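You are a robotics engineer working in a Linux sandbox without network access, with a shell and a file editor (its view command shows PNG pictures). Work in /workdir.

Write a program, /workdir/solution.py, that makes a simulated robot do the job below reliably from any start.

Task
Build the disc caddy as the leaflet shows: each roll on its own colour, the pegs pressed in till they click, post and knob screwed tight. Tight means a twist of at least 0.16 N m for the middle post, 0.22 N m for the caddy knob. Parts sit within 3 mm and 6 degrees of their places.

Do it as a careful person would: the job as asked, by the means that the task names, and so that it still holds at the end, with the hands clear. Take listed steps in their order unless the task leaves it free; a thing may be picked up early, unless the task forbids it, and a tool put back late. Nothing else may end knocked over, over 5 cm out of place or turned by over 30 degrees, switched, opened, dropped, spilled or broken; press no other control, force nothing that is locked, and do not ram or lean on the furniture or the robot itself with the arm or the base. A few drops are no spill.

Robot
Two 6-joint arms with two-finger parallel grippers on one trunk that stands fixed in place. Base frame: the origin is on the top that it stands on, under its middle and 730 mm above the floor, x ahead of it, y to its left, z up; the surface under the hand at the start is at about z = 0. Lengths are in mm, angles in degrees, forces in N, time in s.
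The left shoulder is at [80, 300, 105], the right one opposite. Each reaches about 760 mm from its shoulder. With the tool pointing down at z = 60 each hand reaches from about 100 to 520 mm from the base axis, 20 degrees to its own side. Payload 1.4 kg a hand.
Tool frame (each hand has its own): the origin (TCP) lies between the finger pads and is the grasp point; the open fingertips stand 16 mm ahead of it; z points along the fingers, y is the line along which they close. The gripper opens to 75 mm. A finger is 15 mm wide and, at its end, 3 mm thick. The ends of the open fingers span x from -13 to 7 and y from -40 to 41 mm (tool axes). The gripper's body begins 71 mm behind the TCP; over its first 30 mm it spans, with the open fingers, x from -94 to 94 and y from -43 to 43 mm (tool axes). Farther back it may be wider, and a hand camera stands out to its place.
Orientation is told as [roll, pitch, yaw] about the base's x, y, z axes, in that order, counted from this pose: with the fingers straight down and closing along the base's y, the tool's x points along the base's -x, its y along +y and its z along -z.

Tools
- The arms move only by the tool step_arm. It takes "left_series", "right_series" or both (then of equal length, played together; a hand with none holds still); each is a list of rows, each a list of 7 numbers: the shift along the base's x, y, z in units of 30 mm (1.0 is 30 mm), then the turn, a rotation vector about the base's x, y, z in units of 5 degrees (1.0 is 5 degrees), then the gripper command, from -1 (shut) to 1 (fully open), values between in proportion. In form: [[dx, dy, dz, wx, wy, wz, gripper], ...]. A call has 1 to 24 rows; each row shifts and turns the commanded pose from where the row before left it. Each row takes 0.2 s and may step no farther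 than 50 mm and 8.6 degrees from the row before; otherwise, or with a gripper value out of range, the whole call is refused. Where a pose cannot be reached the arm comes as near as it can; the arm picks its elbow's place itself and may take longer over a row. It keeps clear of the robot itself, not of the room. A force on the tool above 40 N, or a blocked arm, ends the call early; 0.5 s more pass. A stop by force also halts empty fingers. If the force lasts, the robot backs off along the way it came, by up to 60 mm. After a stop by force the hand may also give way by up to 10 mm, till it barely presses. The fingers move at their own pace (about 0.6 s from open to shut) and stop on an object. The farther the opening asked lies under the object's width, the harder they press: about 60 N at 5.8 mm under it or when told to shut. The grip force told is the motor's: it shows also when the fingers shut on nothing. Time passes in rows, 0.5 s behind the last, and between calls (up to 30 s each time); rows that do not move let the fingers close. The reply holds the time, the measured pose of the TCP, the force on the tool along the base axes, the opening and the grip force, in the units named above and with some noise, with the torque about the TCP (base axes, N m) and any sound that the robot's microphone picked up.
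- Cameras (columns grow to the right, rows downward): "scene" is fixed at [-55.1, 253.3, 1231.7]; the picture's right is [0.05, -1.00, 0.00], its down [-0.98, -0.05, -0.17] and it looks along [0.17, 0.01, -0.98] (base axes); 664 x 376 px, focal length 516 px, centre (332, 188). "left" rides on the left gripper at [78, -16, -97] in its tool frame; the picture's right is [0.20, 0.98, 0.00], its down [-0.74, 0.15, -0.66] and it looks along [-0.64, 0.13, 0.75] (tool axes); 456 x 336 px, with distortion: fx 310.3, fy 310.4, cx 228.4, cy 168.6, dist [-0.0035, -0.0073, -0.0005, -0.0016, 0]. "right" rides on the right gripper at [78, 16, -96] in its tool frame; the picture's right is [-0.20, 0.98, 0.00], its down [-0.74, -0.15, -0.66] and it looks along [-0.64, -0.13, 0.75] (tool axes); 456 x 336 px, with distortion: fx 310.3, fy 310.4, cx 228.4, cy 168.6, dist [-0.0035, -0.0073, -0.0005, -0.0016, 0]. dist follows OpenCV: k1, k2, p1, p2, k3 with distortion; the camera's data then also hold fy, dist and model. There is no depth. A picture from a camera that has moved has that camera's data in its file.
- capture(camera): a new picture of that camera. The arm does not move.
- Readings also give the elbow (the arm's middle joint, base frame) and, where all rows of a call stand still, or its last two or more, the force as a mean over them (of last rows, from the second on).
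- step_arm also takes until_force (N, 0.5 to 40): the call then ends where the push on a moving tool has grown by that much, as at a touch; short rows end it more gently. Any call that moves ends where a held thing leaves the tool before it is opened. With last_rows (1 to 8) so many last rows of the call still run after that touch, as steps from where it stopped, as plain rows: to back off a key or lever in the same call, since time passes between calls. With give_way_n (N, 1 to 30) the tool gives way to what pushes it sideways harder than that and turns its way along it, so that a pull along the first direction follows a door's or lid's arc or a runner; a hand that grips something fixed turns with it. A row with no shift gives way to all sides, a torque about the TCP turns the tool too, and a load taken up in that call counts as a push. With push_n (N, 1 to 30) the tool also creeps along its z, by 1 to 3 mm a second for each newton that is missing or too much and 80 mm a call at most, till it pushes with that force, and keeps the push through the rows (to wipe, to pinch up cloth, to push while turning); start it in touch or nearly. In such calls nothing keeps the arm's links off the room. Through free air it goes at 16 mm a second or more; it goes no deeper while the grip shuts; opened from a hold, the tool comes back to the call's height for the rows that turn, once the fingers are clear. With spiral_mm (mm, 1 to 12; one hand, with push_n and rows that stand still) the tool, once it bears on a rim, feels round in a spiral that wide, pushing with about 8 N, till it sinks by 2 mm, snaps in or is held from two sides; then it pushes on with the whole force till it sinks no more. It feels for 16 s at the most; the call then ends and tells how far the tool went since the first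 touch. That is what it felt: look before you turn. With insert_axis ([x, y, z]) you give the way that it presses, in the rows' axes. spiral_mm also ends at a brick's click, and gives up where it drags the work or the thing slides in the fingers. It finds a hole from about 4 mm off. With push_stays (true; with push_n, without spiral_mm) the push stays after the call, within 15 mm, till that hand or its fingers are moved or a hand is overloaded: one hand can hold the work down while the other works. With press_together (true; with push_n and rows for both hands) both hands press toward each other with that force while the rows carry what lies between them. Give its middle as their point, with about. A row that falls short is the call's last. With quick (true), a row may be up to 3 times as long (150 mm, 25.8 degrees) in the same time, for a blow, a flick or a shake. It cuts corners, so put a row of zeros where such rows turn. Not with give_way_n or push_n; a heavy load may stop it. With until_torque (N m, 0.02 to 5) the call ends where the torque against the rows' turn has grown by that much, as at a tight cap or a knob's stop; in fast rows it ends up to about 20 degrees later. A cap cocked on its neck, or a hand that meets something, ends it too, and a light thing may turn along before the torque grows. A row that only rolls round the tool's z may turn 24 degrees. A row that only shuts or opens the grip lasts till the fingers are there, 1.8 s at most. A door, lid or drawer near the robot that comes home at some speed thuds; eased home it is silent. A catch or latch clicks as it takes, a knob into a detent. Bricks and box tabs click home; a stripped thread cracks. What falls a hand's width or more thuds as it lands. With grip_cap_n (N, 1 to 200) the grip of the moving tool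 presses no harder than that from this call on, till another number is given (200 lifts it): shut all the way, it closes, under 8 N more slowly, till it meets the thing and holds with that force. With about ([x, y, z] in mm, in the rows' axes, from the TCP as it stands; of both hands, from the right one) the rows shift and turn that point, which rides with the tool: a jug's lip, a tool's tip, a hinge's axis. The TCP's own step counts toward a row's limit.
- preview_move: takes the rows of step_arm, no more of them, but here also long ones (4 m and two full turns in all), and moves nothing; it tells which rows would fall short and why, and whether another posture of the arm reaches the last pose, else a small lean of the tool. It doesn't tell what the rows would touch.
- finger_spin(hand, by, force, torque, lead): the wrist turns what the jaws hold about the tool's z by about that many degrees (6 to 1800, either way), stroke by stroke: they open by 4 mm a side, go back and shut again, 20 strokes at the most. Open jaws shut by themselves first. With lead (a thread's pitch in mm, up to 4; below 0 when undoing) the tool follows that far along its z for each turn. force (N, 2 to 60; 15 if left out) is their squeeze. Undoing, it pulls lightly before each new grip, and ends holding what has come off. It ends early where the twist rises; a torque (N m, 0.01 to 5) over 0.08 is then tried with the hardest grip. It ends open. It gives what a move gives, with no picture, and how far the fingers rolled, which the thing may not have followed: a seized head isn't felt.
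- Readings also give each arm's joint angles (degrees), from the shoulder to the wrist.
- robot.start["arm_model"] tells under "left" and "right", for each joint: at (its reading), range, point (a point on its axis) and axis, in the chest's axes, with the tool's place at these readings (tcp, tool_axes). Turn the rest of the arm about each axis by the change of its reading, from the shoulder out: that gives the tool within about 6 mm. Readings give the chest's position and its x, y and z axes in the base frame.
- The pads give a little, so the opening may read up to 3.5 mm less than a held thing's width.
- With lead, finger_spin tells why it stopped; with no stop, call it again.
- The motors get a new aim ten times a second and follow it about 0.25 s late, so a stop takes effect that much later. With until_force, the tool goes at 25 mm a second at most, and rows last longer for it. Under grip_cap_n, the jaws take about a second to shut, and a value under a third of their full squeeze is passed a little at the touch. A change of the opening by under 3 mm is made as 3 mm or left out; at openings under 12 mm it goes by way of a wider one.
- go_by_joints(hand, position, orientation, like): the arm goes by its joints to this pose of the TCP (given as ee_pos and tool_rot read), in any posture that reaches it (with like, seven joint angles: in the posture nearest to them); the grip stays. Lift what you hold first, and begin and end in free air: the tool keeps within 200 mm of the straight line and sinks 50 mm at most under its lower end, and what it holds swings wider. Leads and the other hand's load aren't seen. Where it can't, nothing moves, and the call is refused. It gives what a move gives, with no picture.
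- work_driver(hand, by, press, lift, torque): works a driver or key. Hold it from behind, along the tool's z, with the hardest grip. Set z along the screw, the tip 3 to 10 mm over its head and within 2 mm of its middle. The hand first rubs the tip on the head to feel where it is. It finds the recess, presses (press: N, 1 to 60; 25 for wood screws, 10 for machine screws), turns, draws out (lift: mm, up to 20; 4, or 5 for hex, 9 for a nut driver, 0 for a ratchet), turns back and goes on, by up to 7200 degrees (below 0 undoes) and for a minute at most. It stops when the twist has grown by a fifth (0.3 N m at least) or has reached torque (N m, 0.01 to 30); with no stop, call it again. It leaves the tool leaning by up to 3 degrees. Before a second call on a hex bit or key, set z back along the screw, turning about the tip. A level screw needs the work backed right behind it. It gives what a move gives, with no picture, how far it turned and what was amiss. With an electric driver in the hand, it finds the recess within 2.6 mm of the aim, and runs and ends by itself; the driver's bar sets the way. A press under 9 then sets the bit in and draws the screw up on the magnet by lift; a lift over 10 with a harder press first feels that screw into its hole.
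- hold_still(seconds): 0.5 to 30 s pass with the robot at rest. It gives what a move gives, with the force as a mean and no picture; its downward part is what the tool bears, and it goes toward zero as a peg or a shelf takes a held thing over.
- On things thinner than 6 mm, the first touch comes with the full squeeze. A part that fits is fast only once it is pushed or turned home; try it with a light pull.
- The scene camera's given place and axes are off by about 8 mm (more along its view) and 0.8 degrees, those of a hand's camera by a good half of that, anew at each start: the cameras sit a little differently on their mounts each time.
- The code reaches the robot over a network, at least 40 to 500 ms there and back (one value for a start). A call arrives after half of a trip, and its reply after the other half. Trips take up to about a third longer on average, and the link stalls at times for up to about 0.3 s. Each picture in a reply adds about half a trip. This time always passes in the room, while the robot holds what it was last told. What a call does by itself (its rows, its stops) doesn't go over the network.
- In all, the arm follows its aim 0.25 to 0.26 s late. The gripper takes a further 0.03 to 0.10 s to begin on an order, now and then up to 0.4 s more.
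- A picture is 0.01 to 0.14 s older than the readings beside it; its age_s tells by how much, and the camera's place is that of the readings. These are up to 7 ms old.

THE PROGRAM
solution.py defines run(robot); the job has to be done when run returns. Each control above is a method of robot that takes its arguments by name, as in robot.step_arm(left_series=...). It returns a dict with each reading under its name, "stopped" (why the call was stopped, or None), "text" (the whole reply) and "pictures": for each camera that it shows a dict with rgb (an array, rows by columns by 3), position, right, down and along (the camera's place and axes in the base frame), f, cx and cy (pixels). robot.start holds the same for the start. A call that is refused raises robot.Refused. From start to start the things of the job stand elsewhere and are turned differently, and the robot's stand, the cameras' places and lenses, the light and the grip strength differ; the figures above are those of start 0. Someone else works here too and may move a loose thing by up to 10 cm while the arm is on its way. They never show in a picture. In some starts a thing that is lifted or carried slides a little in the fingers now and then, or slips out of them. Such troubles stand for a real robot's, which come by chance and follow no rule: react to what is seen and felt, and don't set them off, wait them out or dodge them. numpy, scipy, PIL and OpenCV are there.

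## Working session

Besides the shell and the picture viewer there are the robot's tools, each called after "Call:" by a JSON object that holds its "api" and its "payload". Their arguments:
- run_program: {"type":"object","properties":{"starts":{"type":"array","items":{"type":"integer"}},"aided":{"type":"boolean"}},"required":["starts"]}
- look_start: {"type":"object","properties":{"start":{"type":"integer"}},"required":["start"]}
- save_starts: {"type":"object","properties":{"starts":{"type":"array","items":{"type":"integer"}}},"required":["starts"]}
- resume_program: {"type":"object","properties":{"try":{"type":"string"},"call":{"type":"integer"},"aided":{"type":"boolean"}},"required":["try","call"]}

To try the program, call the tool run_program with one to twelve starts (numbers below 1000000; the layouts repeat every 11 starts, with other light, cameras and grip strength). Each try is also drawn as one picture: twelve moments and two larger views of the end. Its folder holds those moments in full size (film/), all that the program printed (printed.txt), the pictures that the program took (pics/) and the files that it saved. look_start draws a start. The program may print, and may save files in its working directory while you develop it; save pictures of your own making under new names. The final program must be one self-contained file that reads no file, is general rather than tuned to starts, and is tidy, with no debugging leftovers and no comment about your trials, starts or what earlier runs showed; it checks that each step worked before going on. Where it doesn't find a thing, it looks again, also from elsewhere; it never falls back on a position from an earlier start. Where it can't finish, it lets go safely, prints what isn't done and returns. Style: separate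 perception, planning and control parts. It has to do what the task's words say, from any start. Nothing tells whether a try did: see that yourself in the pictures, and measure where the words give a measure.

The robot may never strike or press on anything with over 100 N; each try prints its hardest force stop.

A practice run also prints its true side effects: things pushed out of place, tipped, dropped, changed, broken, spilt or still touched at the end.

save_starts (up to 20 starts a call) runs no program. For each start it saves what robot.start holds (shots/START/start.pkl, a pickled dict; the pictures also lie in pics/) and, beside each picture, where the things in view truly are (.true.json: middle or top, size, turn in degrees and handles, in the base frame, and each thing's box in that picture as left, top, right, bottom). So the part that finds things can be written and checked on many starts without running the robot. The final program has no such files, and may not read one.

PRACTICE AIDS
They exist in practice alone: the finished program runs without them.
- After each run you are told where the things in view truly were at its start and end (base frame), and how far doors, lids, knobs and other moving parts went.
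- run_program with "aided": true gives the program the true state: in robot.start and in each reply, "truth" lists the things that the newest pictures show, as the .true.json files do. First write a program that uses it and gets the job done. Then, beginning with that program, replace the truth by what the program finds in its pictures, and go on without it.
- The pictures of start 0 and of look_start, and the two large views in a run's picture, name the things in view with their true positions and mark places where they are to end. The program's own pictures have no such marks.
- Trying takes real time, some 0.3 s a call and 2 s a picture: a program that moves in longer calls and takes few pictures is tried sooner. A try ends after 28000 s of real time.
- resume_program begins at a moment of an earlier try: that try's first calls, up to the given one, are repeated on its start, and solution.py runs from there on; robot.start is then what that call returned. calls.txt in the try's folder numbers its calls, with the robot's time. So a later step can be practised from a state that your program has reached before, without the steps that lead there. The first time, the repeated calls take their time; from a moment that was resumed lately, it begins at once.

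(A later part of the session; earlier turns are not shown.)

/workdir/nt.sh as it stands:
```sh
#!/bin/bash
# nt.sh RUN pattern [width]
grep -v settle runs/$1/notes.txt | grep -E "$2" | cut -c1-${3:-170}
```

```bash
cd /workdir && cat src/50_planning.py src/80_job.py
```

```text
# ======================================================================================
# Planning
# ======================================================================================

NO_LOAD = np.zeros((0, 3))
KIT_REACH = 600.0
ROOM_TO_TAKE, ROOM_TO_LET_GO, ROOM_DOUBT, AMPLE = 16.0, 8.0, 12.0, 25.0


def at_height(pose, height):
    return raised(pose, height - pose[2, 3])


def load_points(shape, held):
    """Points round a held shape, in the tool's axes."""
    return carry(held, [(x, y, z) + polar(radius, angle) for x, y, radius, *heights in shape.bulk
                        for z in heights for angle in np.arange(0, 360, min(45, 600 / radius))])


def grip_of(kind, pitch):
    """The pose in the tool's axes of an upright part that has the pads on its axis."""
    pose = tool_pose(kind.grip_height * UP, 0, pitch)
    return inverse(shifted(pose, -pose[:3, :3] @ PAD))


def holding(held, foot, yaw):
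    """The tool, facing along yaw, that has a part with the pose held in its axes standing at the pose foot."""
    tool = foot @ inverse(held)
    return swung(tool, foot[:3, 3], turn(foot[:3, 2] * (yaw - yaw_of(tool))))


def squared(held):
    """A part's pose in the tool's axes once the pads have centred it."""
    axis = unit(held[:3, 2] * [1, 0, 1])
    return pose_of(held[:3, 3] * [1, 0, 1], np.c_[np.cross([0, 1, 0], axis), [0, 1, 0], axis])


def joint_path(*stations):
    path = []
    for start, goal in zip(stations, stations[1:]):
        path += list(np.linspace(start, goal, int(abs(goal - start).max() / 3) + 2)[1:])
    return path


def straight_path(model, start, goal):
    """Joint readings along the straight line between two tool poses."""
    step = difference(goal, start)
    count = int(max(length(step[:3]) / 15, length(step[3:]) / 5)) + 1
    return [model.angles(nudged(start, step * (k + 1) / count)) for k in range(count)]


def turning_path(model, start, centre, angle):
    """Joint readings for a turn about the vertical through centre."""
    angles = np.linspace(0, angle, int(abs(angle) / 4) + 2)[1:]
    return [model.angles(swung(start, centre, rot_z(part))) for part in angles]


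class Planner:
    """Plans for one arm among what is known, leaving out the things in but."""

    def __init__(self, model, world, other_model, other_angles, but=()):
        self.model, self.world, self.but = model, world, but
        things = world.cylinders(*but)
        self.floor = max(POST.height, *things[:, 3], 0) + 15
        other_arm = np.linspace(other_model.foot, carry(other_model.tool(other_angles), (-110, 0, -160)), 5)
        self.cylinders = np.vstack([things, ROBOT_CYLINDERS, [(x, y, 60, 900) for x, y, _ in other_arm]])

    def clearance(self, pose, points):
        """How far points in the tool's axes stay from the things, the room and the robot itself."""
        points, q = carry(pose, points), self.model.angles(pose)
        if q is None:
            return -99.0
        shoulder, elbow, wrist = self.model.links(q)
        along = np.clip((points - shoulder) @ (elbow - shoulder) / UPPER_ARM ** 2, 0, 1)[:, None]
        own = np.linalg.norm(points - shoulder - along * (elbow - shoulder), axis=1).min() - UPPER_ARM_RADIUS
        points = np.vstack([points, carry(wrist, WRIST_MOTOR)])
        least = min(own, self.world.room.clearance(points) - ROOM_DOUBT, AMPLE)
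        low, high = points.min(0) - AMPLE, points.max(0) + AMPLE
        outside = np.maximum(low[:2] - self.cylinders[:, :2], self.cylinders[:, :2] - high[:2]).max(1)
        for x, y, radius, top in self.cylinders[(outside < self.cylinders[:, 2]) & (self.cylinders[:, 3] > low[2])]:
            near = points[points[:, 2] < top + AMPLE]
            side, over = np.sqrt((near[:, 0] - x) ** 2 + (near[:, 1] - y) ** 2) - radius, near[:, 2] - top
            gaps = np.sqrt(np.maximum(side, 0) ** 2 + np.maximum(over, 0) ** 2) + np.minimum(np.maximum(side, over), 0)
            least = gaps.min(initial=least)
        return float(least)

    def reachable(self, pose, margin=4.0):
        """The pose, tipped outward and untwisted about the tool's point as the wrist needs; None if out of reach."""
        axis = polar(1, self.model.bearing(pose[:3, 3]) - 90)
        for tilt in np.arange(0, 56, 1.5):
            tipped = pose_of(pose[:3, 3], turn(axis * tilt) @ pose[:3, :3])
            q = self.model.angles(tipped)
            excess = 0 if q is None else abs(q[5]) - JOINT_RANGE[5, 1] + margin
            if excess > 0:
                tipped = tipped @ pose_of(rotation=rot_z(math.copysign(1.3 * excess + 0.5, q[5] * self.model.chain.sign)))
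                q = self.model.angles(tipped)
            if joint_margin(q) >= margin:
                return tipped
        return None

    def above(self, pose, points):
        """The lowest reachable pose over this one at which the points are above all things."""
        for _ in range(12):
            tipped = self.reachable(pose)
            lack = 0 if tipped is None else self.floor - carry(tipped, points)[:, 2].min()
            if lack < 1:
                break
            pose = raised(pose, lack + 1)
        return tipped

    def gate(self, pose, points):
        """The pose over this one that is above all things, or else the highest that needs little tipping."""
        options = itertools.chain([self.above(pose, points)],
                                  (self.reachable(raised(pose, height)) for height in range(150, 0, -15)))
        return next((option for option in options
                     if option is not None and length(difference(option, pose)[3:]) < 33), pose)

    def upright_path(self, pose, start, goal):
        """Joint readings on the vertical through a pose from one height of the tool to another."""
        heights = np.linspace(start, goal, int(abs(goal - start) / 12) + 2)[1:]
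        poses = [self.reachable(at_height(pose, height), 2.0) for height in heights]
        return [None if pose is None else self.model.angles(pose) for pose in poses]

    def crossing(self, first, last, points):
        """A short path of joint readings between two high poses that keeps well clear, else the clearest, or None."""
        ground, model = self.model.foot * [1, 1, 0], self.model
        stations = [model.angles(first), model.angles(last)]

        @functools.cache
        def room(one, other):
            path = joint_path(stations[one], stations[other])[::2]
            return min(self.clearance(model.tool(q), points) for q in path)

        if room(0, 1) > 12:
            return joint_path(*stations)
        vias = [self.above(tool_pose(ground + polar(reach, bearing) + self.floor * UP, bearing), points)
                for bearing in range(-90, 91, 20) for reach in (210, 290)]
        stations += [model.angles(via) for via in vias if via is not None]
        chains = [(0, *stops, 1) for count in range(3) for stops in itertools.permutations(range(2, len(stations)), count)]
        chains.sort(key=lambda chain: sum(length((stations[i] - stations[k]) * [2, 1, 1, 0.5, 0.5, 0.3]) + 10
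                                          for i, k in zip(chain, chain[1:])))
        for wanted in (12, 6, 1):
            for chain in chains:
                if all(room(*edge) > wanted for edge in zip(chain, chain[1:])):
                    return joint_path(*(stations[k] for k in chain))
        return None

    def route(self, start, goal, load=NO_LOAD):
        """Three legs of joint readings: up from start, across above the things, and down to goal. Or None."""
        points = np.vstack([hand_points(FULL_OPENING, 12), load])
        first, last = self.gate(start, points), self.gate(goal, points)
        across = self.crossing(first, last, points)
        if across is None:
            return None
        return (self.upright_path(start, start[2, 3], first[2, 3]) if first[2, 3] > start[2, 3] + 1 else [], across,
                self.upright_path(goal, last[2, 3], goal[2, 3]) if last[2, 3] > goal[2, 3] + 1 else [])

    def overhead(self, spot, yaw, pitch, margin=25.0):
        """A pose with the fingers above all things at a spot, or None if it is too close to anything."""
        pose = self.reachable(tool_pose((spot[0], spot[1], self.floor + margin), yaw, pitch))
        clear = pose is not None and self.clearance(pose, hand_points(FULL_OPENING)) > margin - 10
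        return pose if clear else None

    def viewing_pose(self, lens, foot, height, yaw):
        """A pose above all things, facing along yaw if it can, from which the camera sees a whole part."""
        view, hand = copy.copy(lens), hand_points(FULL_OPENING)
        for swing, distance in itertools.product((0, -35, 35, -70, 70, -110, 110, 180), range(0, 200, 15)):
            pose = self.above(tool_pose(foot - polar(distance, yaw + swing), yaw + swing), hand)
            if pose is not None:
                view.pose = pose @ self.model.mount
                pixels = view.project(foot + np.outer([0, height], UP))
                if pixels[:, 1].min() > 50 and abs(pixels - view.centre).max() < 150 and self.clearance(pose, hand) > 8:
                    return pose
        return None

    def parking_pose(self):
        """High up, and swung outward as far as the room allows."""
        foot, sign = self.model.foot, self.model.chain.sign
        poses = [self.reachable(tool_pose(foot + polar(190, sign * bearing) + 160 * UP, sign * bearing, 20))
                 for bearing in range(45, -30, -5)]
        return next((pose for pose in poses if self.clearance(pose, hand_points(FULL_OPENING)) > 20), poses[-1])

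    def survey_poses(self, lens, count, spots=None):
        """Poses from which the hand's camera sees the spots, or the table round this arm, from two sides."""
        foot, room = self.model.foot, self.world.room
        middle = foot if self.world.base.pose is None else self.world.base.position
        if spots is None:
            spots = table_spots((50, room.right), (520, room.left - 40), 30)
            spots = spots[(np.linalg.norm(spots - foot[:2], axis=1) < 600) & self.world.free(spots, *self.world.things())]
            spots = spots[np.linalg.norm(spots - middle[:2], axis=1) < KIT_REACH]
        options, view = [], copy.copy(lens)
        for bearing, reach, yaw, pitch in itertools.product(range(-90, 91, 15), (190, 260), range(-100, 101, 50), (0, 14)):
            pose = self.overhead(foot + polar(reach, bearing), bearing + yaw, pitch) if reach < 200 or pitch else None
            if pose is not None and length((pose[:3, 3] - middle)[:2]) < KIT_REACH:
                view.pose = pose @ self.model.mount
                ends = [np.c_[spots, np.full(len(spots), z)] for z in (0, 70)]
                seen = np.all([view.shows(view.project(points), 20) for points in ends], axis=0)
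                distance = np.linalg.norm(ends[0] - view.eye, axis=1)
                options.append((pose, seen * np.clip(1.6 - distance / 560, 0, 1)))
        chosen, need = [], np.ones(len(spots))
        while options and len(chosen) < count:
            pose, gain = options.pop(int(np.argmax([gain @ need for _, gain in options])))
            chosen.append(pose)
            need *= 1 - 0.8 * gain
        return sorted(chosen, key=lambda pose: self.model.bearing(pose[:3, 3]))

    def calibration_poses(self, centre, count):
        """Poses as unlike as can be, from which the camera sees the whole base between the open fingers."""
        model, bearing, options = self.model, self.model.bearing(centre), []
        for yaw, distance, pitch in itertools.product(range(-90, 91, 15), range(50, 351, 25), (0, 15, 30)):
            spot = centre - polar(distance, bearing + yaw)
            pose = self.overhead(spot, bearing + yaw, pitch) if spot[0] < centre[0] + 20 else None
            if pose is not None:
                x, y, depth = carry(inverse(pose @ model.mount), centre + BASE_TOP * UP)
                if abs(x / depth) < 0.25 and -0.3 < y / depth < -0.05:
                    options.append((model.angles(pose), pose, depth))
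        options = [option for option in options if option[2] < min(depth for *_, depth in options) + 110]
        chosen = [min(options, key=lambda option: abs(option[0][5]) + option[2])] if options else []
        while 0 < len(chosen) < count:
            chosen.append(max(options, key=lambda option: min(
                length((option[0] - other[0]) * [1, 1, 1, 1, 1, 0.4]) for other in chosen)))
        return [pose for _, pose, _ in sorted(chosen, key=lambda option: option[0][5])]

    def grasp_merit(self, kind, held, foot, yaw, rise, room, rival=-99.0):
        """How good it is to hold a part so at a place and to move it straight up by rise; below 0 by what it lacks.

        The reckoning ends early where it cannot beat the merit of a rival."""
        pose = holding(held, pose_of(foot), yaw)
        margin = min(self.model.margin(raised(pose, height)) for height in (0, rise)) - 2.5
        if margin < 0:
            return margin - 2
        failed = any(length(step[:2]) < 40 and length(step[3:]) < 20
                     for step in (difference(pose, setback) for setback in self.world.setbacks))
        merit = 25 + min(margin, 6) - abs(yaw - self.model.bearing(foot)) / 30 - 15 * failed
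        if merit + 12 <= rival:
            return merit
        clearance = self.clearance(pose, hand_points(kind.grip_width + room, 5)) - 2
        if clearance < 0:
            return clearance
        merit += min(clearance, 12)
        if merit <= rival:
            return merit
        eye, middle = carry(pose, self.model.mount[:3, 3]), foot + np.outer([0.05, 0.3, 0.6], kind.height * UP)
        near = [thing for thing in self.world.things(*self.but) if length(thing.position - foot) < 220]
        return merit - 4 * np.mean(np.any([thing.shape.blocks(thing.pose, middle, eye, 3) for thing in near], axis=0))

    def best_yaw(self, kind, held, foot, rise, room):
        """The merit and the yaw of the best way to hold a part at a place."""
        best = (-99.0, 0.0)
        for yaw in self.model.bearing(foot) + np.array(sorted(range(-130, 131, 5), key=abs)):
            best = max(best, (self.grasp_merit(kind, held, foot, yaw, rise, room, best[0]), yaw))
        return best

    def taking(self, kind, held, foot):
        return self.best_yaw(kind, held, foot, 15, ROOM_TO_TAKE)

    def giving(self, kind, held, foot):
        return self.best_yaw(kind, held, foot, kind.entry + 5 if foot[2] > 1 else 15, ROOM_TO_LET_GO)

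    def widest_stroke(self, kind, held, foot):
        """The first and the last yaw of the widest clockwise turn that the hand can give a part."""
        yaws = self.model.bearing(foot) + np.arange(105, -106, -7.5)
        runs = [list(run) for free, run in itertools.groupby(
            yaws, lambda yaw: self.grasp_merit(kind, held, foot, yaw, 2, ROOM_TO_TAKE) > 0) if free]
        return max(((run[0], run[-1]) for run in runs), key=lambda ends: ends[0] - ends[1], default=(0, 0))

    def best_strokes(self, kind, foot):
        """The grip with which a part is best screwed down, and the first and the last yaw of its strokes."""
        options = [(pitch, *self.widest_stroke(kind, grip_of(kind, pitch), foot)) for pitch in kind.pitches]
        pitch, first, last = max(options, key=lambda option: (option[1] - option[2]) * (1 - option[0] / 60))
        return grip_of(kind, pitch), first, last

    def best_grip(self, kind, start, goal):
        """The grip with which a part is best taken from start to goal, or None."""
        best, rank = None, 0.0
        for k, pitch in enumerate(kind.pitches):
            grip = grip_of(kind, pitch)
            merit = self.taking(kind, grip, start)[0]
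            if merit - 1.5 * k > rank:
                merit = min(merit, self.giving(kind, grip, goal)[0])
            if merit - 1.5 * k > rank:
                best, rank = grip, merit - 1.5 * k
        note("grip", kind.name, None if best is None else round(math.degrees(math.asin(-best[0, 2]))), round(rank))  # DEV
        return best

    def free_spots(self, part, taker):
        """Places among the kit's own things with room for a part, those handy for this arm and one at taker first."""
        spots = self.world.kit_area(20.0)
        things = np.vstack([self.world.cylinders(part), ROBOT_CYLINDERS])
        room = (np.linalg.norm(spots[:, None] - things[:, :2], axis=2) - things[:, 2]).min(1) - part.shape.bulk[:, 2].max()
        strain = np.max([abs(np.linalg.norm(spots - foot[:2], axis=1) - 330) for foot in (self.model.foot, taker)], 0)
        cost = strain - 4 * np.minimum(room, 40)
        return [np.r_[spots[k], 0] for k in np.argsort(cost) if room[k] > 15]


# ======================================================================================
# The job
# ======================================================================================

ATTEMPTS = 8


class Job:
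    """The leaflet's steps. The arm nearer to the base builds; the other hands it what it cannot reach."""

    def __init__(self, robot):
        self.robot = robot
        self.world = World(View(robot.start["pictures"]["scene"]))
        left, right = Arm(robot, "left"), Arm(robot, "right")
        self.builder, self.helper = Worker(left, right, self.world), Worker(right, left, self.world)

    def build(self):
        self.persist(self.survey)
        for step in self.world.steps:
            while parts := [part for part in step if not part.mounted]:
                part = self.choose(parts)
                note("=====", part.kind.name)  # DEV
                self.persist(self.mount, part)
                checkpoint(self, str(sum(part.mounted for part in self.world.parts)))  # DEV

    def choose(self, parts):
        """Of the parts of one step, one that can be taken straight to its seat, those hemmed in by the room first.

        Any peg may go into any socket."""
        known = [part for part in parts if part.pose is not None]
        known.sort(key=lambda part: self.world.room.clearance(part.position[None]))
        for part, place in itertools.product(known, parts):
            if part.kind is place.kind and len(parts) > 1:
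                seat = carry(self.world.base.pose, place.seat)
                if self.builder.planner(part).best_grip(part.kind, part.position, seat) is not None:
                    part.seat, place.seat = place.seat, part.seat
                    return part
        return parts[0]

    def persist(self, step, *arguments):
        """Do a step; after trouble, back off and try again."""
        for attempt in range(ATTEMPTS):
            try:
                for worker in (self.helper, self.builder) if attempt else ():
                    worker.back_off()
                return step(*arguments)
            except (Trouble, self.robot.Refused) as trouble:
                print(f"Trouble: {trouble}")
                note("TROUBLE", trouble)  # DEV
        raise Trouble("too much trouble with one step")

    def survey(self):
        """Find the base, calibrate the nearer arm on it, and find the parts."""
        for _ in range(2):
            self.helper.park()
            views = self.builder.scan(10)
            base, score = max((search_base([view]) for view in views), key=lambda found: found[1])
            note("base", base[:3, 3], score)  # DEV
            reach = [length(base[:3, 3] - worker.arm.model.foot) for worker in (self.builder, self.helper)]
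            if score > FOUND and reach[0] < reach[1] + 30:
                close_views = self.builder.calibrate(base[:3, 3])
                return self.world.take_in(self.builder.arm.revise(views) + close_views[::3])
            self.builder, self.helper = self.helper, self.builder
        raise Trouble("the base is not found")

    def call_helper(self):
        self.builder.park()
        if not self.helper.arm.calibrated:
            self.helper.calibrate(self.world.base.position)

    def find(self, part):
        """Look for a part round where it was last seen, then all over the table with each arm."""
        world = self.world
        if part.last_seen is not None:
            spots = spots_round(part.last_seen, NEIGHBOURHOOD, 30)
            if world.search_again(self.builder.scan(3, spots), part, part.last_seen):
                return
            if world.search_again(self.builder.scan(10), part):
                return
        self.call_helper()
        views = self.helper.scan(8)
        world.take_in(views)
        self.helper.park()
        if part.pose is None:
            part.last_seen = world.base.position
            raise Trouble(f"the {part.kind.name} is not found")

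    def find_base(self):
        views = self.builder.scan(3, spots_round(self.world.base.position, NEIGHBOURHOOD, 30))
        if not self.world.search_base_again(views):
            raise Trouble("the base is not found")

    def relay(self, part, seat):
        """Stand a part where the builder can take it to its seat."""
        kind, builder = part.kind, self.builder.planner(part)
        for worker in (self.builder, self.helper):
            if worker is self.helper:
                self.call_helper()
            planner = worker.planner(part)
            for spot in planner.free_spots(part, builder.model.foot)[:25]:
                grip = planner.best_grip(kind, part.position, spot)
                if grip is not None and builder.best_grip(kind, spot, seat) is not None:
                    worker.pick(part, grip)
                    worker.put_down(spot)
                    return worker.park() if worker is self.helper else None
        raise Trouble(f"the {kind.name} is out of reach")

    def set_aside(self, worker):
        """Stand the part in a hand on the table."""
        planner, part = worker.planner(), worker.part
        spots = (spot for spot in planner.free_spots(part, self.builder.arm.model.foot)
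                 if planner.giving(part.kind, worker.held, spot)[0] > 0)
        spot = next(spots, None)
        if spot is None:
            raise Trouble(f"there is no room to put the {part.kind.name} down")
        worker.put_down(spot)

    def fetch(self, part):
        """Get a part into the builder's hand."""
        seat = carry(self.world.base.pose, part.seat)
        if part.pose is None:
            self.find(part)
        grip = self.builder.planner(part).best_grip(part.kind, part.position, seat)
        if grip is None:
            self.relay(part, seat)
            grip = self.builder.planner(part).best_grip(part.kind, part.position, seat)
        if grip is None:
            raise Trouble(f"the {part.kind.name} cannot be taken")
        self.builder.pick(part, grip)

    def mount(self, part):
        builder = self.builder
        if self.helper.part is not None:
            self.set_aside(self.helper)
            self.helper.park()
        if self.world.base_in_doubt:
            self.find_base()
        if builder.part is not None and builder.awkward:
            self.set_aside(builder)
        if builder.part is None and not part.threaded:
            self.fetch(part)
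        if part.kind is PEG:
            builder.press_in()
        elif not part.kind.tight:
            builder.set_in()
        else:
            if not part.threaded:
                builder.start_thread()
            builder.screw_tight(part)

    def clear_hands(self):
        """Let go of what is held, and take the hands away."""
        for worker in (self.builder, self.helper):
            for step in (worker.back_off, lambda: worker.part and self.set_aside(worker), worker.park):
                try:
                    step()
                except (Trouble, self.robot.Refused) as trouble:
                    print(f"Trouble: {trouble}")


def run(robot):
    job = Job(robot)
    job = resumed(robot, job)  # DEV
    try:
        job.build()
    except Trouble as trouble:
        print(f"Giving up: {trouble}")
    job.clear_hands()
    left = [part.kind.name for step in job.world.steps for part in step if not part.mounted]
    print("Not done: " + ", ".join(left) if left else "The caddy is built.")
```

```bash
cd /workdir && cat src/70_skills.py devlog.py; cat dev.py | head -80
```

```text
# ======================================================================================
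# Control: what one arm can do
# ======================================================================================

GUARD = 22.0
NEIGHBOURHOOD = 135.0
SEARCH_PATTERN = [(0, 0), (1e-3, 0), (1.5, 0), (-1.5, 0), (0, 1.4), (0, -1.4), (3, 0), (-3, 0)]
TURNING_SQUEEZE, SNUG, WRIST_FRICTION = 15.0, 0.15, 0.12
PEG_IN_HOLE = 8.3


class Worker:
    """An arm with its camera and what it holds: the part, and that part's pose in the tool's axes."""

    def __init__(self, arm, other, world):
        self.arm, self.other, self.world = arm, other, world
        self.part = self.held = self.slack = self.aim = None
        self.seat, self.yaw, self.awkward = np.eye(4), 0.0, False

    def planner(self, *but):
        return Planner(self.arm.model, self.world, self.other.model, self.other.angles, but)

    # ---- Moving and looking about

    @property
    def load(self):
        return NO_LOAD if self.part is None else load_points(self.part.shape, self.held)

    def go(self, goal):
        if goal is None:
            raise Trouble("a pose is out of reach")
        self.aim = goal
        self.arm.travel(self.planner().route(self.arm.tool, goal, self.load))
        self.aim = None

    def sink_to(self, goal, **options):
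        """Go down the vertical through a pose."""
        self.aim = goal
        self.arm.follow(self.planner().upright_path(goal, self.arm.tool[2, 3], goal[2, 3]), 20, 1, **options)
        if self.arm.hindered or self.arm.tool[2, 3] > goal[2, 3] + 25:
            raise Trouble("something is in the way down")
        self.aim = None

    def rise(self):
        self.go(self.planner().gate(self.arm.tool, np.vstack([hand_points(FULL_OPENING), self.load])))

    def park(self):
        self.go(self.planner().parking_pose())

    def views_from(self, poses):
        views = []
        for pose in poses:
            route = self.planner().route(self.arm.tool, pose, self.load)
            if route is not None:
                self.arm.travel(route)
                views.append(self.arm.look())
        return views

    def scan(self, count, spots=None):
        """Pictures of some spots, or of all the table round this arm."""
        self.rise()
        if self.part is None:
            self.arm.set_jaws(0)
        return self.views_from(self.planner().survey_poses(self.arm.lens, count, spots))

    def calibrate(self, centre):
        """Learn the arm's errors and its camera's cast by looking at the base from all round. Gives the views."""
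        arm, world = self.arm, self.world
        self.rise()
        arm.set_jaws(FULL_OPENING)
        views = self.views_from(self.planner().calibration_poses(centre, 8))
        sightings = [(view.angles, world.sight_base(view)) for view in views]
        sightings = [sighting for sighting in sightings if sighting[1] is not None]
        if len(sightings) < 4:
            raise Trouble("the base cannot be seen well enough")
        arm.model, base, misfits = arm.model.calibrated(sightings)
        note("calibrated", arm.side, len(sightings), arm.model.errors, base[:3, 3], misfits)  # DEV
        if world.base.pose is None:
            world.set_base(base)
        else:
            arm.model = arm.model.shifted_to(base, world.base.pose)
        arm.revise(views)
        arm.cast, arm.calibrated = world.find_cast(views), True
        return arm.revise(views)

    # ---- Taking and letting go

    def sight(self, part, reach):
        """A loose part's pose as the camera has it now."""
        view = self.arm.look()
        seen = self.world.locate(view, part, reach)
        if seen is None:
            self.world.lose(part)
            raise Trouble(f"the {part.kind.name} is not where it was")
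        return seen

    def pick(self, part, grip):
        """Grip a part where it stands, and lift it a little."""
        arm, kind, planner = self.arm, part.kind, self.planner(part)
        _, yaw = planner.taking(kind, grip, part.position)
        self.go(planner.viewing_pose(arm.lens, part.position, kind.height, yaw))
        arm.set_jaws(kind.grip_width + ROOM_TO_TAKE, grip_cap_n=kind.squeeze)
        foot = self.sight(part, 16)[:3, 3]
        self.go(planner.reachable(raised(holding(grip, pose_of(foot), yaw), kind.height - kind.grip_height + 18)))
        self.sink_to(holding(grip, pose_of(self.sight(part, 8)[:3, 3]), yaw), until_force=GUARD)
        for _ in range(3):
            seen = self.sight(part, 5)
            grasp = holding(grip, pose_of(seen[:3, 3]), yaw)
            miss = length(carry(grasp, PAD) - carry(arm.tool, PAD))
            note("grasp miss", miss, difference(grasp, arm.tool)[3:])  # DEV
            arm.settle(grasp, PAD, 0.9, 3)
            if miss < 3:
                break
        held = inverse(arm.tool) @ seen
        arm.set_jaws(0)
        note("opening", arm.opening, arm.read("finger_force"), "held", held[:3, 3])  # DEV
        if abs(arm.opening - kind.grip_width + 1) > 4:
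            raise Trouble(f"the fingers did not get the {kind.name}")
        self.part, self.held, self.awkward = part, squared(held), False
        self.world.take_up(part)
        if arm.glide(raised(arm.tool, 15), 12):
            raise Trouble(f"the {kind.name} did not come up")

    def release(self):
        """Open the fingers on a part that stands at its seat."""
        part, self.part = self.part, None
        part.pose = self.seat @ pose_of(max(self.gap, 0) * UP)
        self.relax()
        self.arm.set_jaws(part.kind.grip_width + ROOM_TO_LET_GO)

    def relax(self):
        if self.slack is not None:
            self.arm.ease(self.slack)
        self.slack = None

    def back_off(self):
        """After trouble: stop pushing, give up a part that is no longer in the fingers, and rise."""
        arm = self.arm
        if self.aim is not None:
            self.world.setbacks.append(self.aim)
        self.relax()
        if self.part is None:
            if arm.jaw == -1 and arm.opening > 5:
                arm.set_jaws(arm.opening + 12)
        elif arm.holds_something():
            self.held = self.world.search_held(arm.look(), arm.tool, self.part, self.held)
        else:
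            self.part.last_seen, self.part = carry(arm.tool, self.held[:3, 3]), None
        self.rise()

    # ---- Bringing a part to its seat

    @property
    def gap(self):
        """How far the foot of the held part is above the seat."""
        return (inverse(self.seat) @ self.arm.tool @ self.held)[2, 3]

    def over_seat(self, gap):
        return holding(self.held, self.seat @ pose_of(gap * UP), self.yaw)

    def require_grip(self, good, complaint):
        if not good:
            self.awkward = True
            raise Trouble(f"the {self.part.kind.name} {complaint}")

    def check_load(self, view):
        held = self.world.locate_held(view, self.arm.tool, self.part, self.held)
        if held is None:
            raise Trouble(f"the {self.part.kind.name} is not seen in the fingers")
        self.held = held

    def align(self, needed=True):
        """Measure the held part and the base in one picture."""
        view = self.arm.look()
        self.check_load(view)
        base = self.world.locate_base(view, Thing(self.part.shape, self.arm.tool @ self.held))
        if base is not None:
            self.seat = base @ pose_of(self.part.seat)
        elif needed:
            self.world.base_in_doubt = True
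            raise Trouble("the base is not where it was")

    def bring(self, yaw=None):
        """Carry the held part to just above where it meets the caddy."""
        kind, planner = self.part.kind, self.planner()
        self.seat = self.world.base.pose @ pose_of(self.part.seat)
        merit, self.yaw = planner.giving(kind, self.held, self.seat[:3, 3]) if yaw is None else (1, yaw)
        note("bring", kind.name, round(merit), "twist", round(self.yaw - self.arm.model.bearing(self.seat[:3, 3])))  # DEV
        self.require_grip(merit > -1.5, "cannot be brought to its place in this grip")
        self.go(planner.reachable(self.over_seat(kind.entry + 45)))
        self.align()
        self.sink_to(self.over_seat(kind.entry + 7))
        self.hover()

    def hover(self, shift=(0, 0)):
        """Line the held part up just above where it meets the caddy, shifted ahead and to the left."""
        for _ in range(3):
            self.align()
            self.seat = shifted(self.seat, rot_z(self.yaw) @ (*shift, 0))
            goal, foot = self.over_seat(self.part.kind.entry + 4.5), self.held[:3, 3]
            miss = length((carry(goal, foot) - carry(self.arm.tool, foot))[:2])
            self.arm.settle(goal, foot)
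            note("aligned", round(miss, 1), (inverse(self.seat) @ self.arm.tool @ self.held)[:3, 3])  # DEV
            if miss < 4:
                break

    def lower(self, gaps):
        """Go down through heights above the seat, until something holds the part up."""
        self.slack = self.arm.strain
        for gap in gaps:
            stopped = self.arm.glide(self.over_seat(gap), 8, rest=1)
            note("down", gap, (inverse(self.seat) @ self.arm.tool @ self.held)[:3, 3], self.arm.read("ft_force"))  # DEV
            if stopped:
                raise Trouble(f"stopped on the way down: {stopped}")
            if self.gap > max(gap, 0) + 5.5:
                break

    def seek(self, gaps, goal):
        """Lower the held part until its gap is under goal. Where it bears on a rim, lift it and try beside that."""
        for shift in SEARCH_PATTERN:
            if any(shift):
                note("rim", (inverse(self.seat) @ self.arm.tool @ self.held)[:3, 3])  # DEV
                self.align(); note("rim seen", rot_z(-self.yaw) @ ((self.arm.tool @ self.held)[:3, 3] - self.seat[:3, 3]))  # DEV
                self.relax()
                self.arm.glide(self.over_seat(self.gap + 5))
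                self.hover(shift)
            self.lower(gaps)
            if self.gap < goal:
                note("found at", shift)  # DEV
                return
        raise Trouble(f"the {self.part.kind.name} does not go down")

    def put_down(self, spot):
        """Stand the held part on the table."""
        part, planner = self.part, self.planner()
        self.seat = pose_of(spot)
        _, self.yaw = planner.giving(part.kind, self.held, spot)
        self.go(planner.reachable(self.over_seat(50)))
        self.check_load(self.arm.look())
        self.sink_to(self.over_seat(12))
        self.arm.settle(self.over_seat(10), self.held[:3, 3], 1.5, 3)
        self.lower([3, -6])
        self.release()
        part.pose = standing(spot)
        self.sight(part, 8)

    def confirm(self, part, gap, below, above):
        """Look whether a part that has been let go stands where it should. Gives its pose and its gap."""
        found = self.world.locate_seated(self.arm.look(), part, gap)
        if found is None or length(found[1][:2]) > 2.5 or length(found[1][3:5]) > 4 or not below < found[1][2] < above:
            raise Trouble(f"the {part.kind.name} does not sit right")
        return found[0], found[1][2]

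    def set_in(self):
        """Put the held part into its pocket or over the rod."""
        part, entry = self.part, self.part.kind.entry
        self.bring()
        self.seek([entry - 6, *np.arange(entry - 16, 5, -12), 2, -2.5], 3)
        self.release()
        self.confirm(part, 0, -5, 3.5)
        self.world.set_mounted(part)

    def press_in(self):
        """Press the held peg into its socket till it clicks."""
        arm, part = self.arm, self.part
        self.bring()
        arm.clicked = False
        self.seek([3], PEG_IN_HOLE)
        arm.ease(self.slack)
        arm.press(self.held[:3, 3], range(9, 35, 5))
        note("pressed", (inverse(self.seat) @ arm.tool @ self.held)[:3, 3], arm.clicked or None)  # DEV
        if arm.clicked or self.gap < PEG_IN_HOLE - 3:
            self.release()
        if not arm.clicked:
            raise Trouble("the peg did not click")
        self.world.set_mounted(part)

    # ---- Screwing

    def turn_to(self, yaw, centre, pace=40.0, **options):
        """Turn the hand about the vertical through centre. Gives the reason for an early end, or None."""
        arm = self.arm
        twist = (yaw_of(arm.tool) - arm.model.bearing(centre) + 180) % 360 - 180
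        return arm.follow(turning_path(arm.model, arm.tool, centre, yaw - arm.model.bearing(centre) - twist), pace, **options)

    def start_thread(self):
        """Set the held part on its thread and give it a first turn."""
        part, kind = self.part, self.part.kind
        foot = carry(self.world.base.pose, part.seat + (kind.entry + 4) * UP)
        first, last = self.planner().widest_stroke(kind, self.held, foot)
        note("first stroke", first, last)  # DEV
        self.require_grip(abs(self.arm.opening - kind.grip_width) < 5, "hangs by its thin end")
        self.require_grip(first - last > 40, "cannot be turned in this grip")
        self.bring(min(first - 5, (first + last) / 2 + 60))
        self.seek([kind.entry - 5, kind.catch - 5], kind.catch + 4)
        self.turn_to(max(last, self.yaw - 120), self.seat[:3, 3], 15, until_torque=SNUG)
        note("started", (inverse(self.seat) @ self.arm.tool @ self.held)[:3, 3], self.arm.read("ft_force"))  # DEV
        self.release()
        part.threaded = True

    def tighten(self, kind, centre, first, last):
        """Turn on in small steps, reading the twist at rest. Gives whether it has passed the tight one for sure."""
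        twists = []
        for yaw in np.arange(first - 5, max(last, first - 75), -5):
            self.turn_to(yaw, centre, 6, rest=2)
            twists.append(self.arm.read("wrist_torque")[2] - WRIST_FRICTION)
            if twists[-1] > kind.tight + 0.08:
                break
        note("twists", np.array(twists) + WRIST_FRICTION)  # DEV
        return max(twists) > kind.tight + 0.03

    def screw_tight(self, part):
        """Turn a part that has caught its thread down to its seat, stroke by stroke, and tighten it."""
        arm, kind = self.arm, part.kind
        grip, first, last = self.planner(part).best_strokes(kind, part.position)
        opening, gap = kind.grip_width + ROOM_TO_TAKE, part.position[2] - part.seat[2]
        note("strokes", first, last, grip[:3, 2])  # DEV
        arm.set_jaws(opening)
        self.go(self.planner().reachable(raised(holding(grip, pose_of(part.position), first), 25)))
        foot, gap = self.confirm(part, gap, -3, kind.catch + 5)
        self.sink_to(holding(grip, pose_of(foot[:3, 3]), first), until_force=GUARD)
        snug = False
        for stroke in range(int((kind.catch + 4) / THREAD_LEAD * 360 / (first - last)) + 4):
            if snug or stroke % 3 == 0:
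                foot, gap = self.confirm(part, gap, -4, kind.catch + 5)
            centre = foot[:3, 3]
            arm.settle(holding(grip, pose_of(centre), first), PAD, 1.0, 3)
            arm.set_jaws(0, grip_cap_n=200 if snug else TURNING_SQUEEZE)
            tight = snug and self.tighten(kind, centre, first, last)
            stopped = not snug and self.turn_to(last, centre, until_torque=SNUG)
            note("stroke", stroke, snug, bool(stopped), round(yaw_of(arm.tool) - first), arm.read("wrist_torque"), arm.read("ft_force"), arm.opening)  # DEV
            arm.set_jaws(opening)
            if tight and gap < 4:
                return self.world.set_mounted(part)
            snug = bool(stopped)
            self.turn_to(first, centre)
        raise Trouble(f"the {kind.name} does not get tight")




# ---- development log (not part of the final program)
import pickle as _pk, traceback as _tb, time as _time
LOG = []
NOTES = open('notes.txt', 'w')
def note(*a):
    with np.printoptions(precision=2, suppress=True, linewidth=200):
        print(f'[{_Proxy.calls + _Proxy.base} p{_Proxy.pics} t{_Proxy.t:.0f}]', *a, file=NOTES, flush=True)
class _Proxy:
    calls = 0; pics = 0; t = 0; base = 0
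    def __init__(s, r): s._r = r
    def __getattr__(s, n):
        a = getattr(s._r, n)
        if not callable(a) or isinstance(a, type): return a
        def f(**k):
            _Proxy.calls += 1
            r = a(**k); _Proxy.t = r.get('time', _Proxy.t)
            if n == 'capture': _Proxy.pics += 1
            LOG.append(dict(kind=n, n=_Proxy.calls, pic=_Proxy.pics, args=k, r={x: y for x, y in r.items() if x != 'pictures'},
                            meta={c: {x: y for x, y in p.items() if x != 'rgb'} for c, p in (r.get('pictures') or {}).items()}))
            ex = [l for l in r.get('text', '').split('\n') if l and not l.startswith(('left_', 'right_', 'chest', 'time', 'left joints', 'right joints', 'stops so far'))]
            if n != 'capture' and (ex or r.get('stopped')): note('  !', n, ex)
            return r
        return f
_look = Arm.look
def _logged_look(self):
    v = _look(self); v.index = _Proxy.pics
    LOG.append(dict(kind='view', pic=v.index, side=self.side, angles=v.angles, pose=v.pose.copy(), opening=self.opening, mount=self.model.mount, errors=self.model.errors))
    return v
Arm.look = _logged_look
_fit_pose = fit_pose
def fit_pose(view, shape, pose, *a, **k):
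    f = _fit_pose(view, shape, pose, *a, **k)
    names = {id(x.shape): x.name for x in [POST, PEG, LID, COLLAR, KNOB, *ROLLS.values()]}; names[id(BASE_SHAPE)] = 'base'; names[id(RACK_SHAPE)] = 'rack'
    if hasattr(view, 'index'):
        name = names.get(id(shape), 'base' if shape.pieces[0] is BASE_SHAPE.pieces[0] else 'rack')
        LOG.append(dict(kind='fit', pic=view.index, name=name, cam=view.pose.copy(), prior=pose.copy(), pose=f.pose.copy(), support=f.support, count=f.count,
                        px=outline(view, shape, f.pose, a[1] if len(a) > 1 else k.get('others', ()), 4).pixels.astype(np.float16)))
    return f
_run = run
def run(robot):
    t0 = _time.time()
    try: _run(_Proxy(robot))
    except Exception:
        note(_tb.format_exc()); print(_tb.format_exc()[-120:])
        import gc
        for o in gc.get_objects():
            if type(o) is Job: checkpoint(o, 'crash'); break
    finally:
        note('real', _time.time() - t0, 'cpu', _time.process_time())
        _pk.dump((robot.start, LOG), open('log.pkl', 'wb'))
def checkpoint(job, name, **extra):
    arms = [job.builder.arm, job.helper.arm]; robot = job.robot; readings = [a.reading for a in arms]; job.robot = None
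    for a in arms: a.robot = None; a.reading = {k: v for k, v in a.reading.items() if k != 'pictures'}
    class P(_pk.Pickler):
        def persistent_id(s, o): return o.__name__ if isinstance(o, type) and globals().get(o.__name__) is o and o.__module__ == Job.__module__ else None
    with open(f'ck_{name}.pkl', 'wb') as f: P(f).dump((job, extra))
    job.robot = robot
    for a, d in zip(arms, readings): a.robot = robot; a.reading = d
    note('CHECKPOINT', name, 'call', _Proxy.calls + _Proxy.base)
def restore(robot, run, name):
    class U(_pk.Unpickler):
        def persistent_load(s, n): return globals()[n]
    job, extra = U(open(f'/workdir/runs/{run}/ck_{name}.pkl', 'rb')).load()
    kinds = {k.name: k for k in [POST, PEG, LID, COLLAR, KNOB, *ROLLS.values()]}
    for p in job.world.parts: p.kind = kinds[p.kind.name]; p.shape = p.kind.shape
    job.world.base.shape = BASE_SHAPE; job.world.rack.shape = RACK_SHAPE; job.robot = robot
    for a in (job.builder.arm, job.helper.arm): a.robot = robot; a.reading = robot.start
    return job, extra
_Job = Job.__init__
def _job_init(s, robot):
    if not RESUME: _Job(s, robot)
Job.__init__ = _job_init
def resumed(robot, job):
    if not RESUME: return job
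    _Proxy.base = RESUME[2]
    job = restore(robot, *RESUME[:2])[0]
    if job.world.base.pose is not None: Job.survey = lambda s: None
    return job
import glob, pickle, sys, json
for f in sorted(glob.glob('/workdir/src/*.py')): exec(compile(open(f).read(),f,'exec'))
from mont import montage, bgr
np.set_printoptions(precision=2,suppress=True,linewidth=170)
def draw(view,items,scale=2,crop=None,gain=1):
    im=cv2.resize(np.clip(view.rgb[:,:,::-1]*gain,0,255).astype(np.uint8),None,fx=scale,fy=scale,interpolation=cv2.INTER_CUBIC)
    for k,it in enumerate(items):
        px=it if isinstance(it,np.ndarray) else outline(view,it[0],it[1],spacing=max(1.5,6/scale)).pixels
        for u in px: cv2.circle(im,tuple(np.round((u+.5)*scale-.5).astype(int)),0 if scale<3 else 1,[(0,0,255),(0,255,0),(255,255,0),(255,0,255)][k%4],-1)
    if crop is not None:
        c,w,h=crop; c=(np.array(c)*scale).astype(int); im=cv2.copyMakeBorder(im,h,h,w,w,0)[max(c[1]+h//2,0):,max(c[0]+w//2,0):][:h,:w]
    return im
def load_views(run):
    start,LOG=pickle.load(open(f'/workdir/runs/{run}/log.pkl','rb')); V={}; last=None
    files=sorted(f for f in glob.glob(f'/workdir/runs/{run}/pics/*.png') if not f.split('/')[-1].startswith('000'))
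    files.sort(key=lambda f:int(f.split('/')[-1].split('_')[0])); files=files[len(files)-sum(e['kind']=='capture' for e in LOG):]
    for e in LOG:
        if e['kind']=='capture': last=e
        if e['kind']=='view':
            side=e['side']; m=dict(last['meta'][side]); m['rgb']=cv2.imread(files[last['pic']-1])[:,:,::-1]
            v=View(m,e['mount']); v.hide(c.reshape(8,3) for c in hand_sections(e['opening'],HAND_BOXES[:1])); v.angles=e['angles']; v.pose=e['pose']; v.e=e; v.n=last['n']; v.index=e['pic']; V[e['pic']]=v
    return start,LOG,V
def note(*a): print(*a)
def load_ck(run,name,n=None):
    class U(pickle.Unpickler):
        def persistent_load(s,n): return globals()[n]
    job,extra=U(open(f'/workdir/runs/{run}/ck_{name}.pkl','rb')).load()
    kinds={k.name:k for k in [POST,PEG,LID,COLLAR,KNOB,*ROLLS.values()]}
    for p in job.world.parts: p.kind=kinds[p.kind.name]; p.shape=p.kind.shape
    job.world.base.shape=BASE_SHAPE; job.world.rack.shape=RACK_SHAPE
    return job if not extra else (job,extra)
```

```bash
cd /workdir && ls runs | tail -30 && ./nt.sh 035_start24 '.' 200 | head -40; ./nt.sh 035_start13 'TROUBLE|=====|search|locate white|CHECK|walls|calib' 220 | head -70
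```

```text
030_start4
030_start5
030_start6
031_start10
031_start12
031_start2
031_start7
031_start8
031_start9
032_start8
033_start8
034_start8
035_start13
035_start14
035_start15
035_start16
035_start17
035_start18
035_start19
035_start20
035_start21
035_start22
035_start23
035_start24
036_start8
037_start18
038_start18
039_start20
040_start18
041_start20
[34 p10 t59] base [340. 345.   0.] 0.23492861147018362
[60 p20 t104] base [340. 370.   0.] 0.2584508689242714
[60 p20 t104] TROUBLE the base is not found
[91 p30 t162] base [335. 355.   0.] 0.22656597163129163
[118 p40 t208] base [330. 385.   0.] 0.3253783202356223
[118 p40 t208] TROUBLE the base is not found
[149 p50 t265] base [335. 355.   0.] 0.23038063481727183
[176 p60 t311] base [335. 365.   0.] 0.2589293624718681
[176 p60 t311] TROUBLE the base is not found
[207 p70 t368] base [335. 355.   0.] 0.2213371283639713
[234 p80 t413] base [375. 175.   0.] 0.31602455205204644
[234 p80 t413] TROUBLE the base is not found
[267 p90 t472] base [335. 355.   0.] 0.22719563153688674
[293 p100 t517] base [345. 390.   0.] 0.29729406992218493
[293 p100 t517] TROUBLE the base is not found
[326 p110 t576] base [330. 355.   0.] 0.22506166738331584
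[351 p120 t620] base [375. 175.   0.] 0.27415608829344307
[351 p120 t620] TROUBLE the base is not found
[384 p130 t679] base [335. 355.   0.] 0.23238491718155094
[409 p140 t723] base [330. 385.   0.] 0.3228996770464659
[409 p140 t723] TROUBLE the base is not found
[442 p150 t782] base [335. 340.   0.] 0.23008997328899658
[468 p160 t827] base [345. 390.   0.] 0.29841094287554726
[468 p160 t827] TROUBLE the base is not found
[469 p160 t832] real 506.8070559501648 cpu 42.547180753
[54 p18 t98] calibrated left 8 [-0.15 -0.67 -0.29  3.37  0.63  1.67  0.05  0.22 -0.06 -0.33  0.24  0.39] [306.45 357.78   0.17] [1.94 1.29 1.61 3.98 2.22 1.18 1.8  1.21]
[54 p18 t98] search green roll [(92.0, 120.0, 0.68), (48.0, 115.0, 0.14)]
[54 p18 t98] search blue roll [(305.0, 185.0, 0.78), (278.0, 172.0, 0.18)]
[54 p18 t98] search pink roll [(282.0, 115.0, 0.71), (272.0, 85.0, 0.18)]
[54 p18 t98] search white roll [(120.0, 222.0, 0.76), (428.0, 80.0, 0.26)]
[54 p18 t98] search yellow roll [(200.0, 188.0, 0.81), (228.0, -72.0, 0.27)]
[54 p18 t98] search post [(420.0, 40.0, 0.57), (450.0, 35.0, 0.25)]
[54 p18 t98] search lid [(412.0, 605.0, 0.66), (390.0, 585.0, 0.28)]
[54 p18 t98] search collar [(342.0, 68.0, 0.42), (408.0, 55.0, 0.2)]
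[54 p18 t98] search knob [(272.0, 12.0, 0.54), (230.0, -72.0, 0.35)]
[54 p18 t98] walls 854.0 -1975.0
[54 p18 t98] ===== post
[144 p28 t338] CHECKPOINT 1 call 144
[144 p28 t338] ===== blue roll
[172 p34 t389] CHECKPOINT 2 call 172
[172 p34 t389] ===== pink roll
[198 p40 t438] CHECKPOINT 3 call 198
[198 p40 t438] ===== yellow roll
[212 p43 t468] TROUBLE stopped on the way: stopped in row 4 (left hand): the held thing left the tool; the commanded pose is now the measured one
[225 p46 t492] search yellow roll [(190.0, 178.0, 0.73), (150.0, 188.0, 0.21)]
[252 p52 t537] CHECKPOINT 4 call 252
[252 p52 t537] ===== white roll
[256 p53 t547] locate white roll [-13.97  15.85  -0.04] 0.46 18 0.0
[256 p53 t547] TROUBLE the white roll is not where it was
[266 p56 t572] search white roll [(120.0, 222.0, 0.68), (95.0, 202.0, 0.11)]
[269 p57 t578] locate white roll [-12.92  13.85  -0.03] 0.46 13 0.0
[269 p57 t578] TROUBLE the white roll is not where it was
[278 p60 t601] search white roll [(120.0, 222.0, 0.69), (8.0, 252.0, 0.11)]
[282 p61 t609] locate white roll [-12.53  14.88  -0.05] 0.31 11 0.0
[282 p61 t609] TROUBLE the white roll is not where it was
[292 p64 t634] search white roll [(118.0, 222.0, 0.66), (95.0, 202.0, 0.11)]
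[295 p65 t640] locate white roll [-14.28  14.95  -0.01] 0.41 17 0.02
[295 p65 t640] TROUBLE the white roll is not where it was
[306 p68 t667] search white roll [(118.0, 222.0, 0.68), (112.0, 192.0, 0.11)]
[309 p69 t673] locate white roll [-14.79  12.77  -0.02] 0.39 16 0.06
[309 p69 t673] TROUBLE the white roll is not where it was
[319 p72 t698] search white roll [(118.0, 222.0, 0.66), (112.0, 192.0, 0.11)]
[322 p73 t704] locate white roll [-10.81  11.24  -0.03] 0.33 10 0.06
[322 p73 t704] TROUBLE the white roll is not where it was
[331 p76 t728] search white roll [(118.0, 222.0, 0.65), (112.0, 192.0, 0.11)]
[335 p77 t735] locate white roll [-14.98  11.24  -0.03] 0.62 23 0.05
[335 p77 t735] TROUBLE no clear way to a pose
[353 p85 t790] calibrated right 8 [ 0.   -0.48  0.26  1.24  1.61 -1.62  0.04  0.05  0.24  0.13  0.03  0.01] [318.77 349.9    0.08] [1.   0.7  0.77 1.76 0.71 2.07 1.26 0.98]
[353 p85 t790] TROUBLE the white roll is out of reach
```

```bash
cd /workdir && python show.py 035_start13 53,57,54,55 1.5 2 raw; cat show.py; ls runs/035_start13/
```

```text
exec(open('/workdir/dev.py').read())
run=sys.argv[1]; pics=[int(x) for x in sys.argv[2].split(',')]; scale=float(sys.argv[3]) if len(sys.argv)>3 else 1; cols=int(sys.argv[4]) if len(sys.argv)>4 else 3
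start,LOG,V=load_views(run)
SH={x.name:x.shape for x in [POST,PEG,LID,COLLAR,KNOB,*ROLLS.values()]}; SH['base']=BASE_SHAPE; SH['rack']=RACK_SHAPE
ims=[]
for p in pics:
    v=V[p]; F={}
    for e in LOG:
        if e['kind']=='fit' and e['pic']==p and (e['name'] not in F or e['count']>F[e['name']]['count'] or e['name']=='base'): F[e['name']]=e
    items=[]
    for e in F.values(): v.pose=e['cam']; items.append(e['px'].astype(float))
    ims.append(draw(v,items if len(sys.argv)<6 else [],scale,gain=1.4))
montage(ims,'tmp/a.png',cols=cols,labels=pics)
calls.txt
ck_1.pkl
ck_2.pkl
ck_3.pkl
ck_4.pkl
film
film.png
log.pkl
notes.txt
pics
printed.txt
solution.py
```

View /workdir/tmp/a.png

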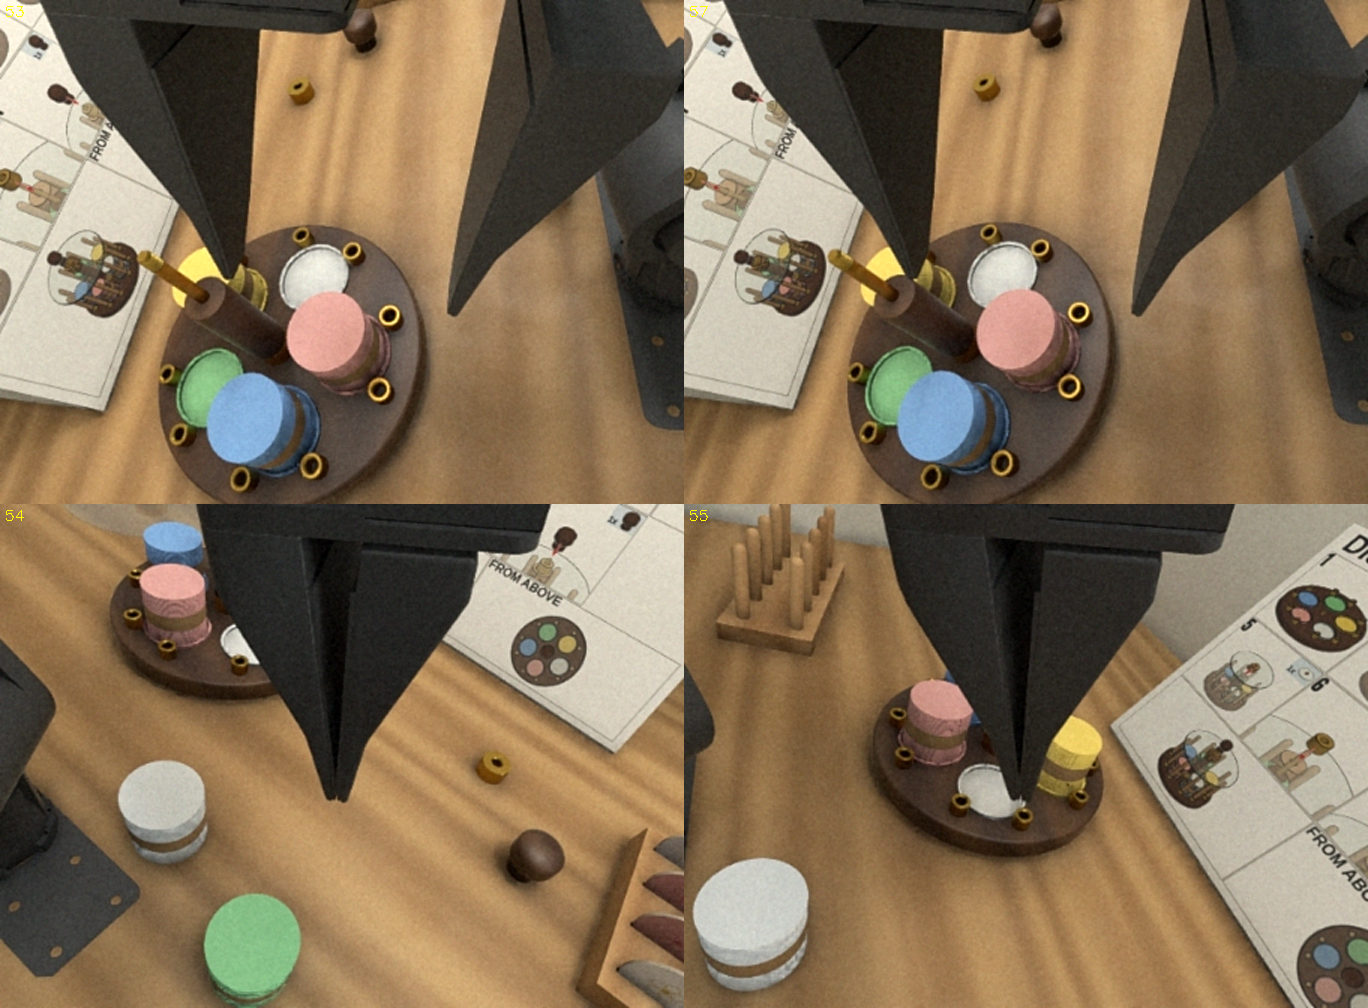

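```bash
cd /workdir && python show.py 035_start24 1,2,3,4,5,6,7,8,9,10,14,17 0.75 4 raw
```

```text
(no output)
```

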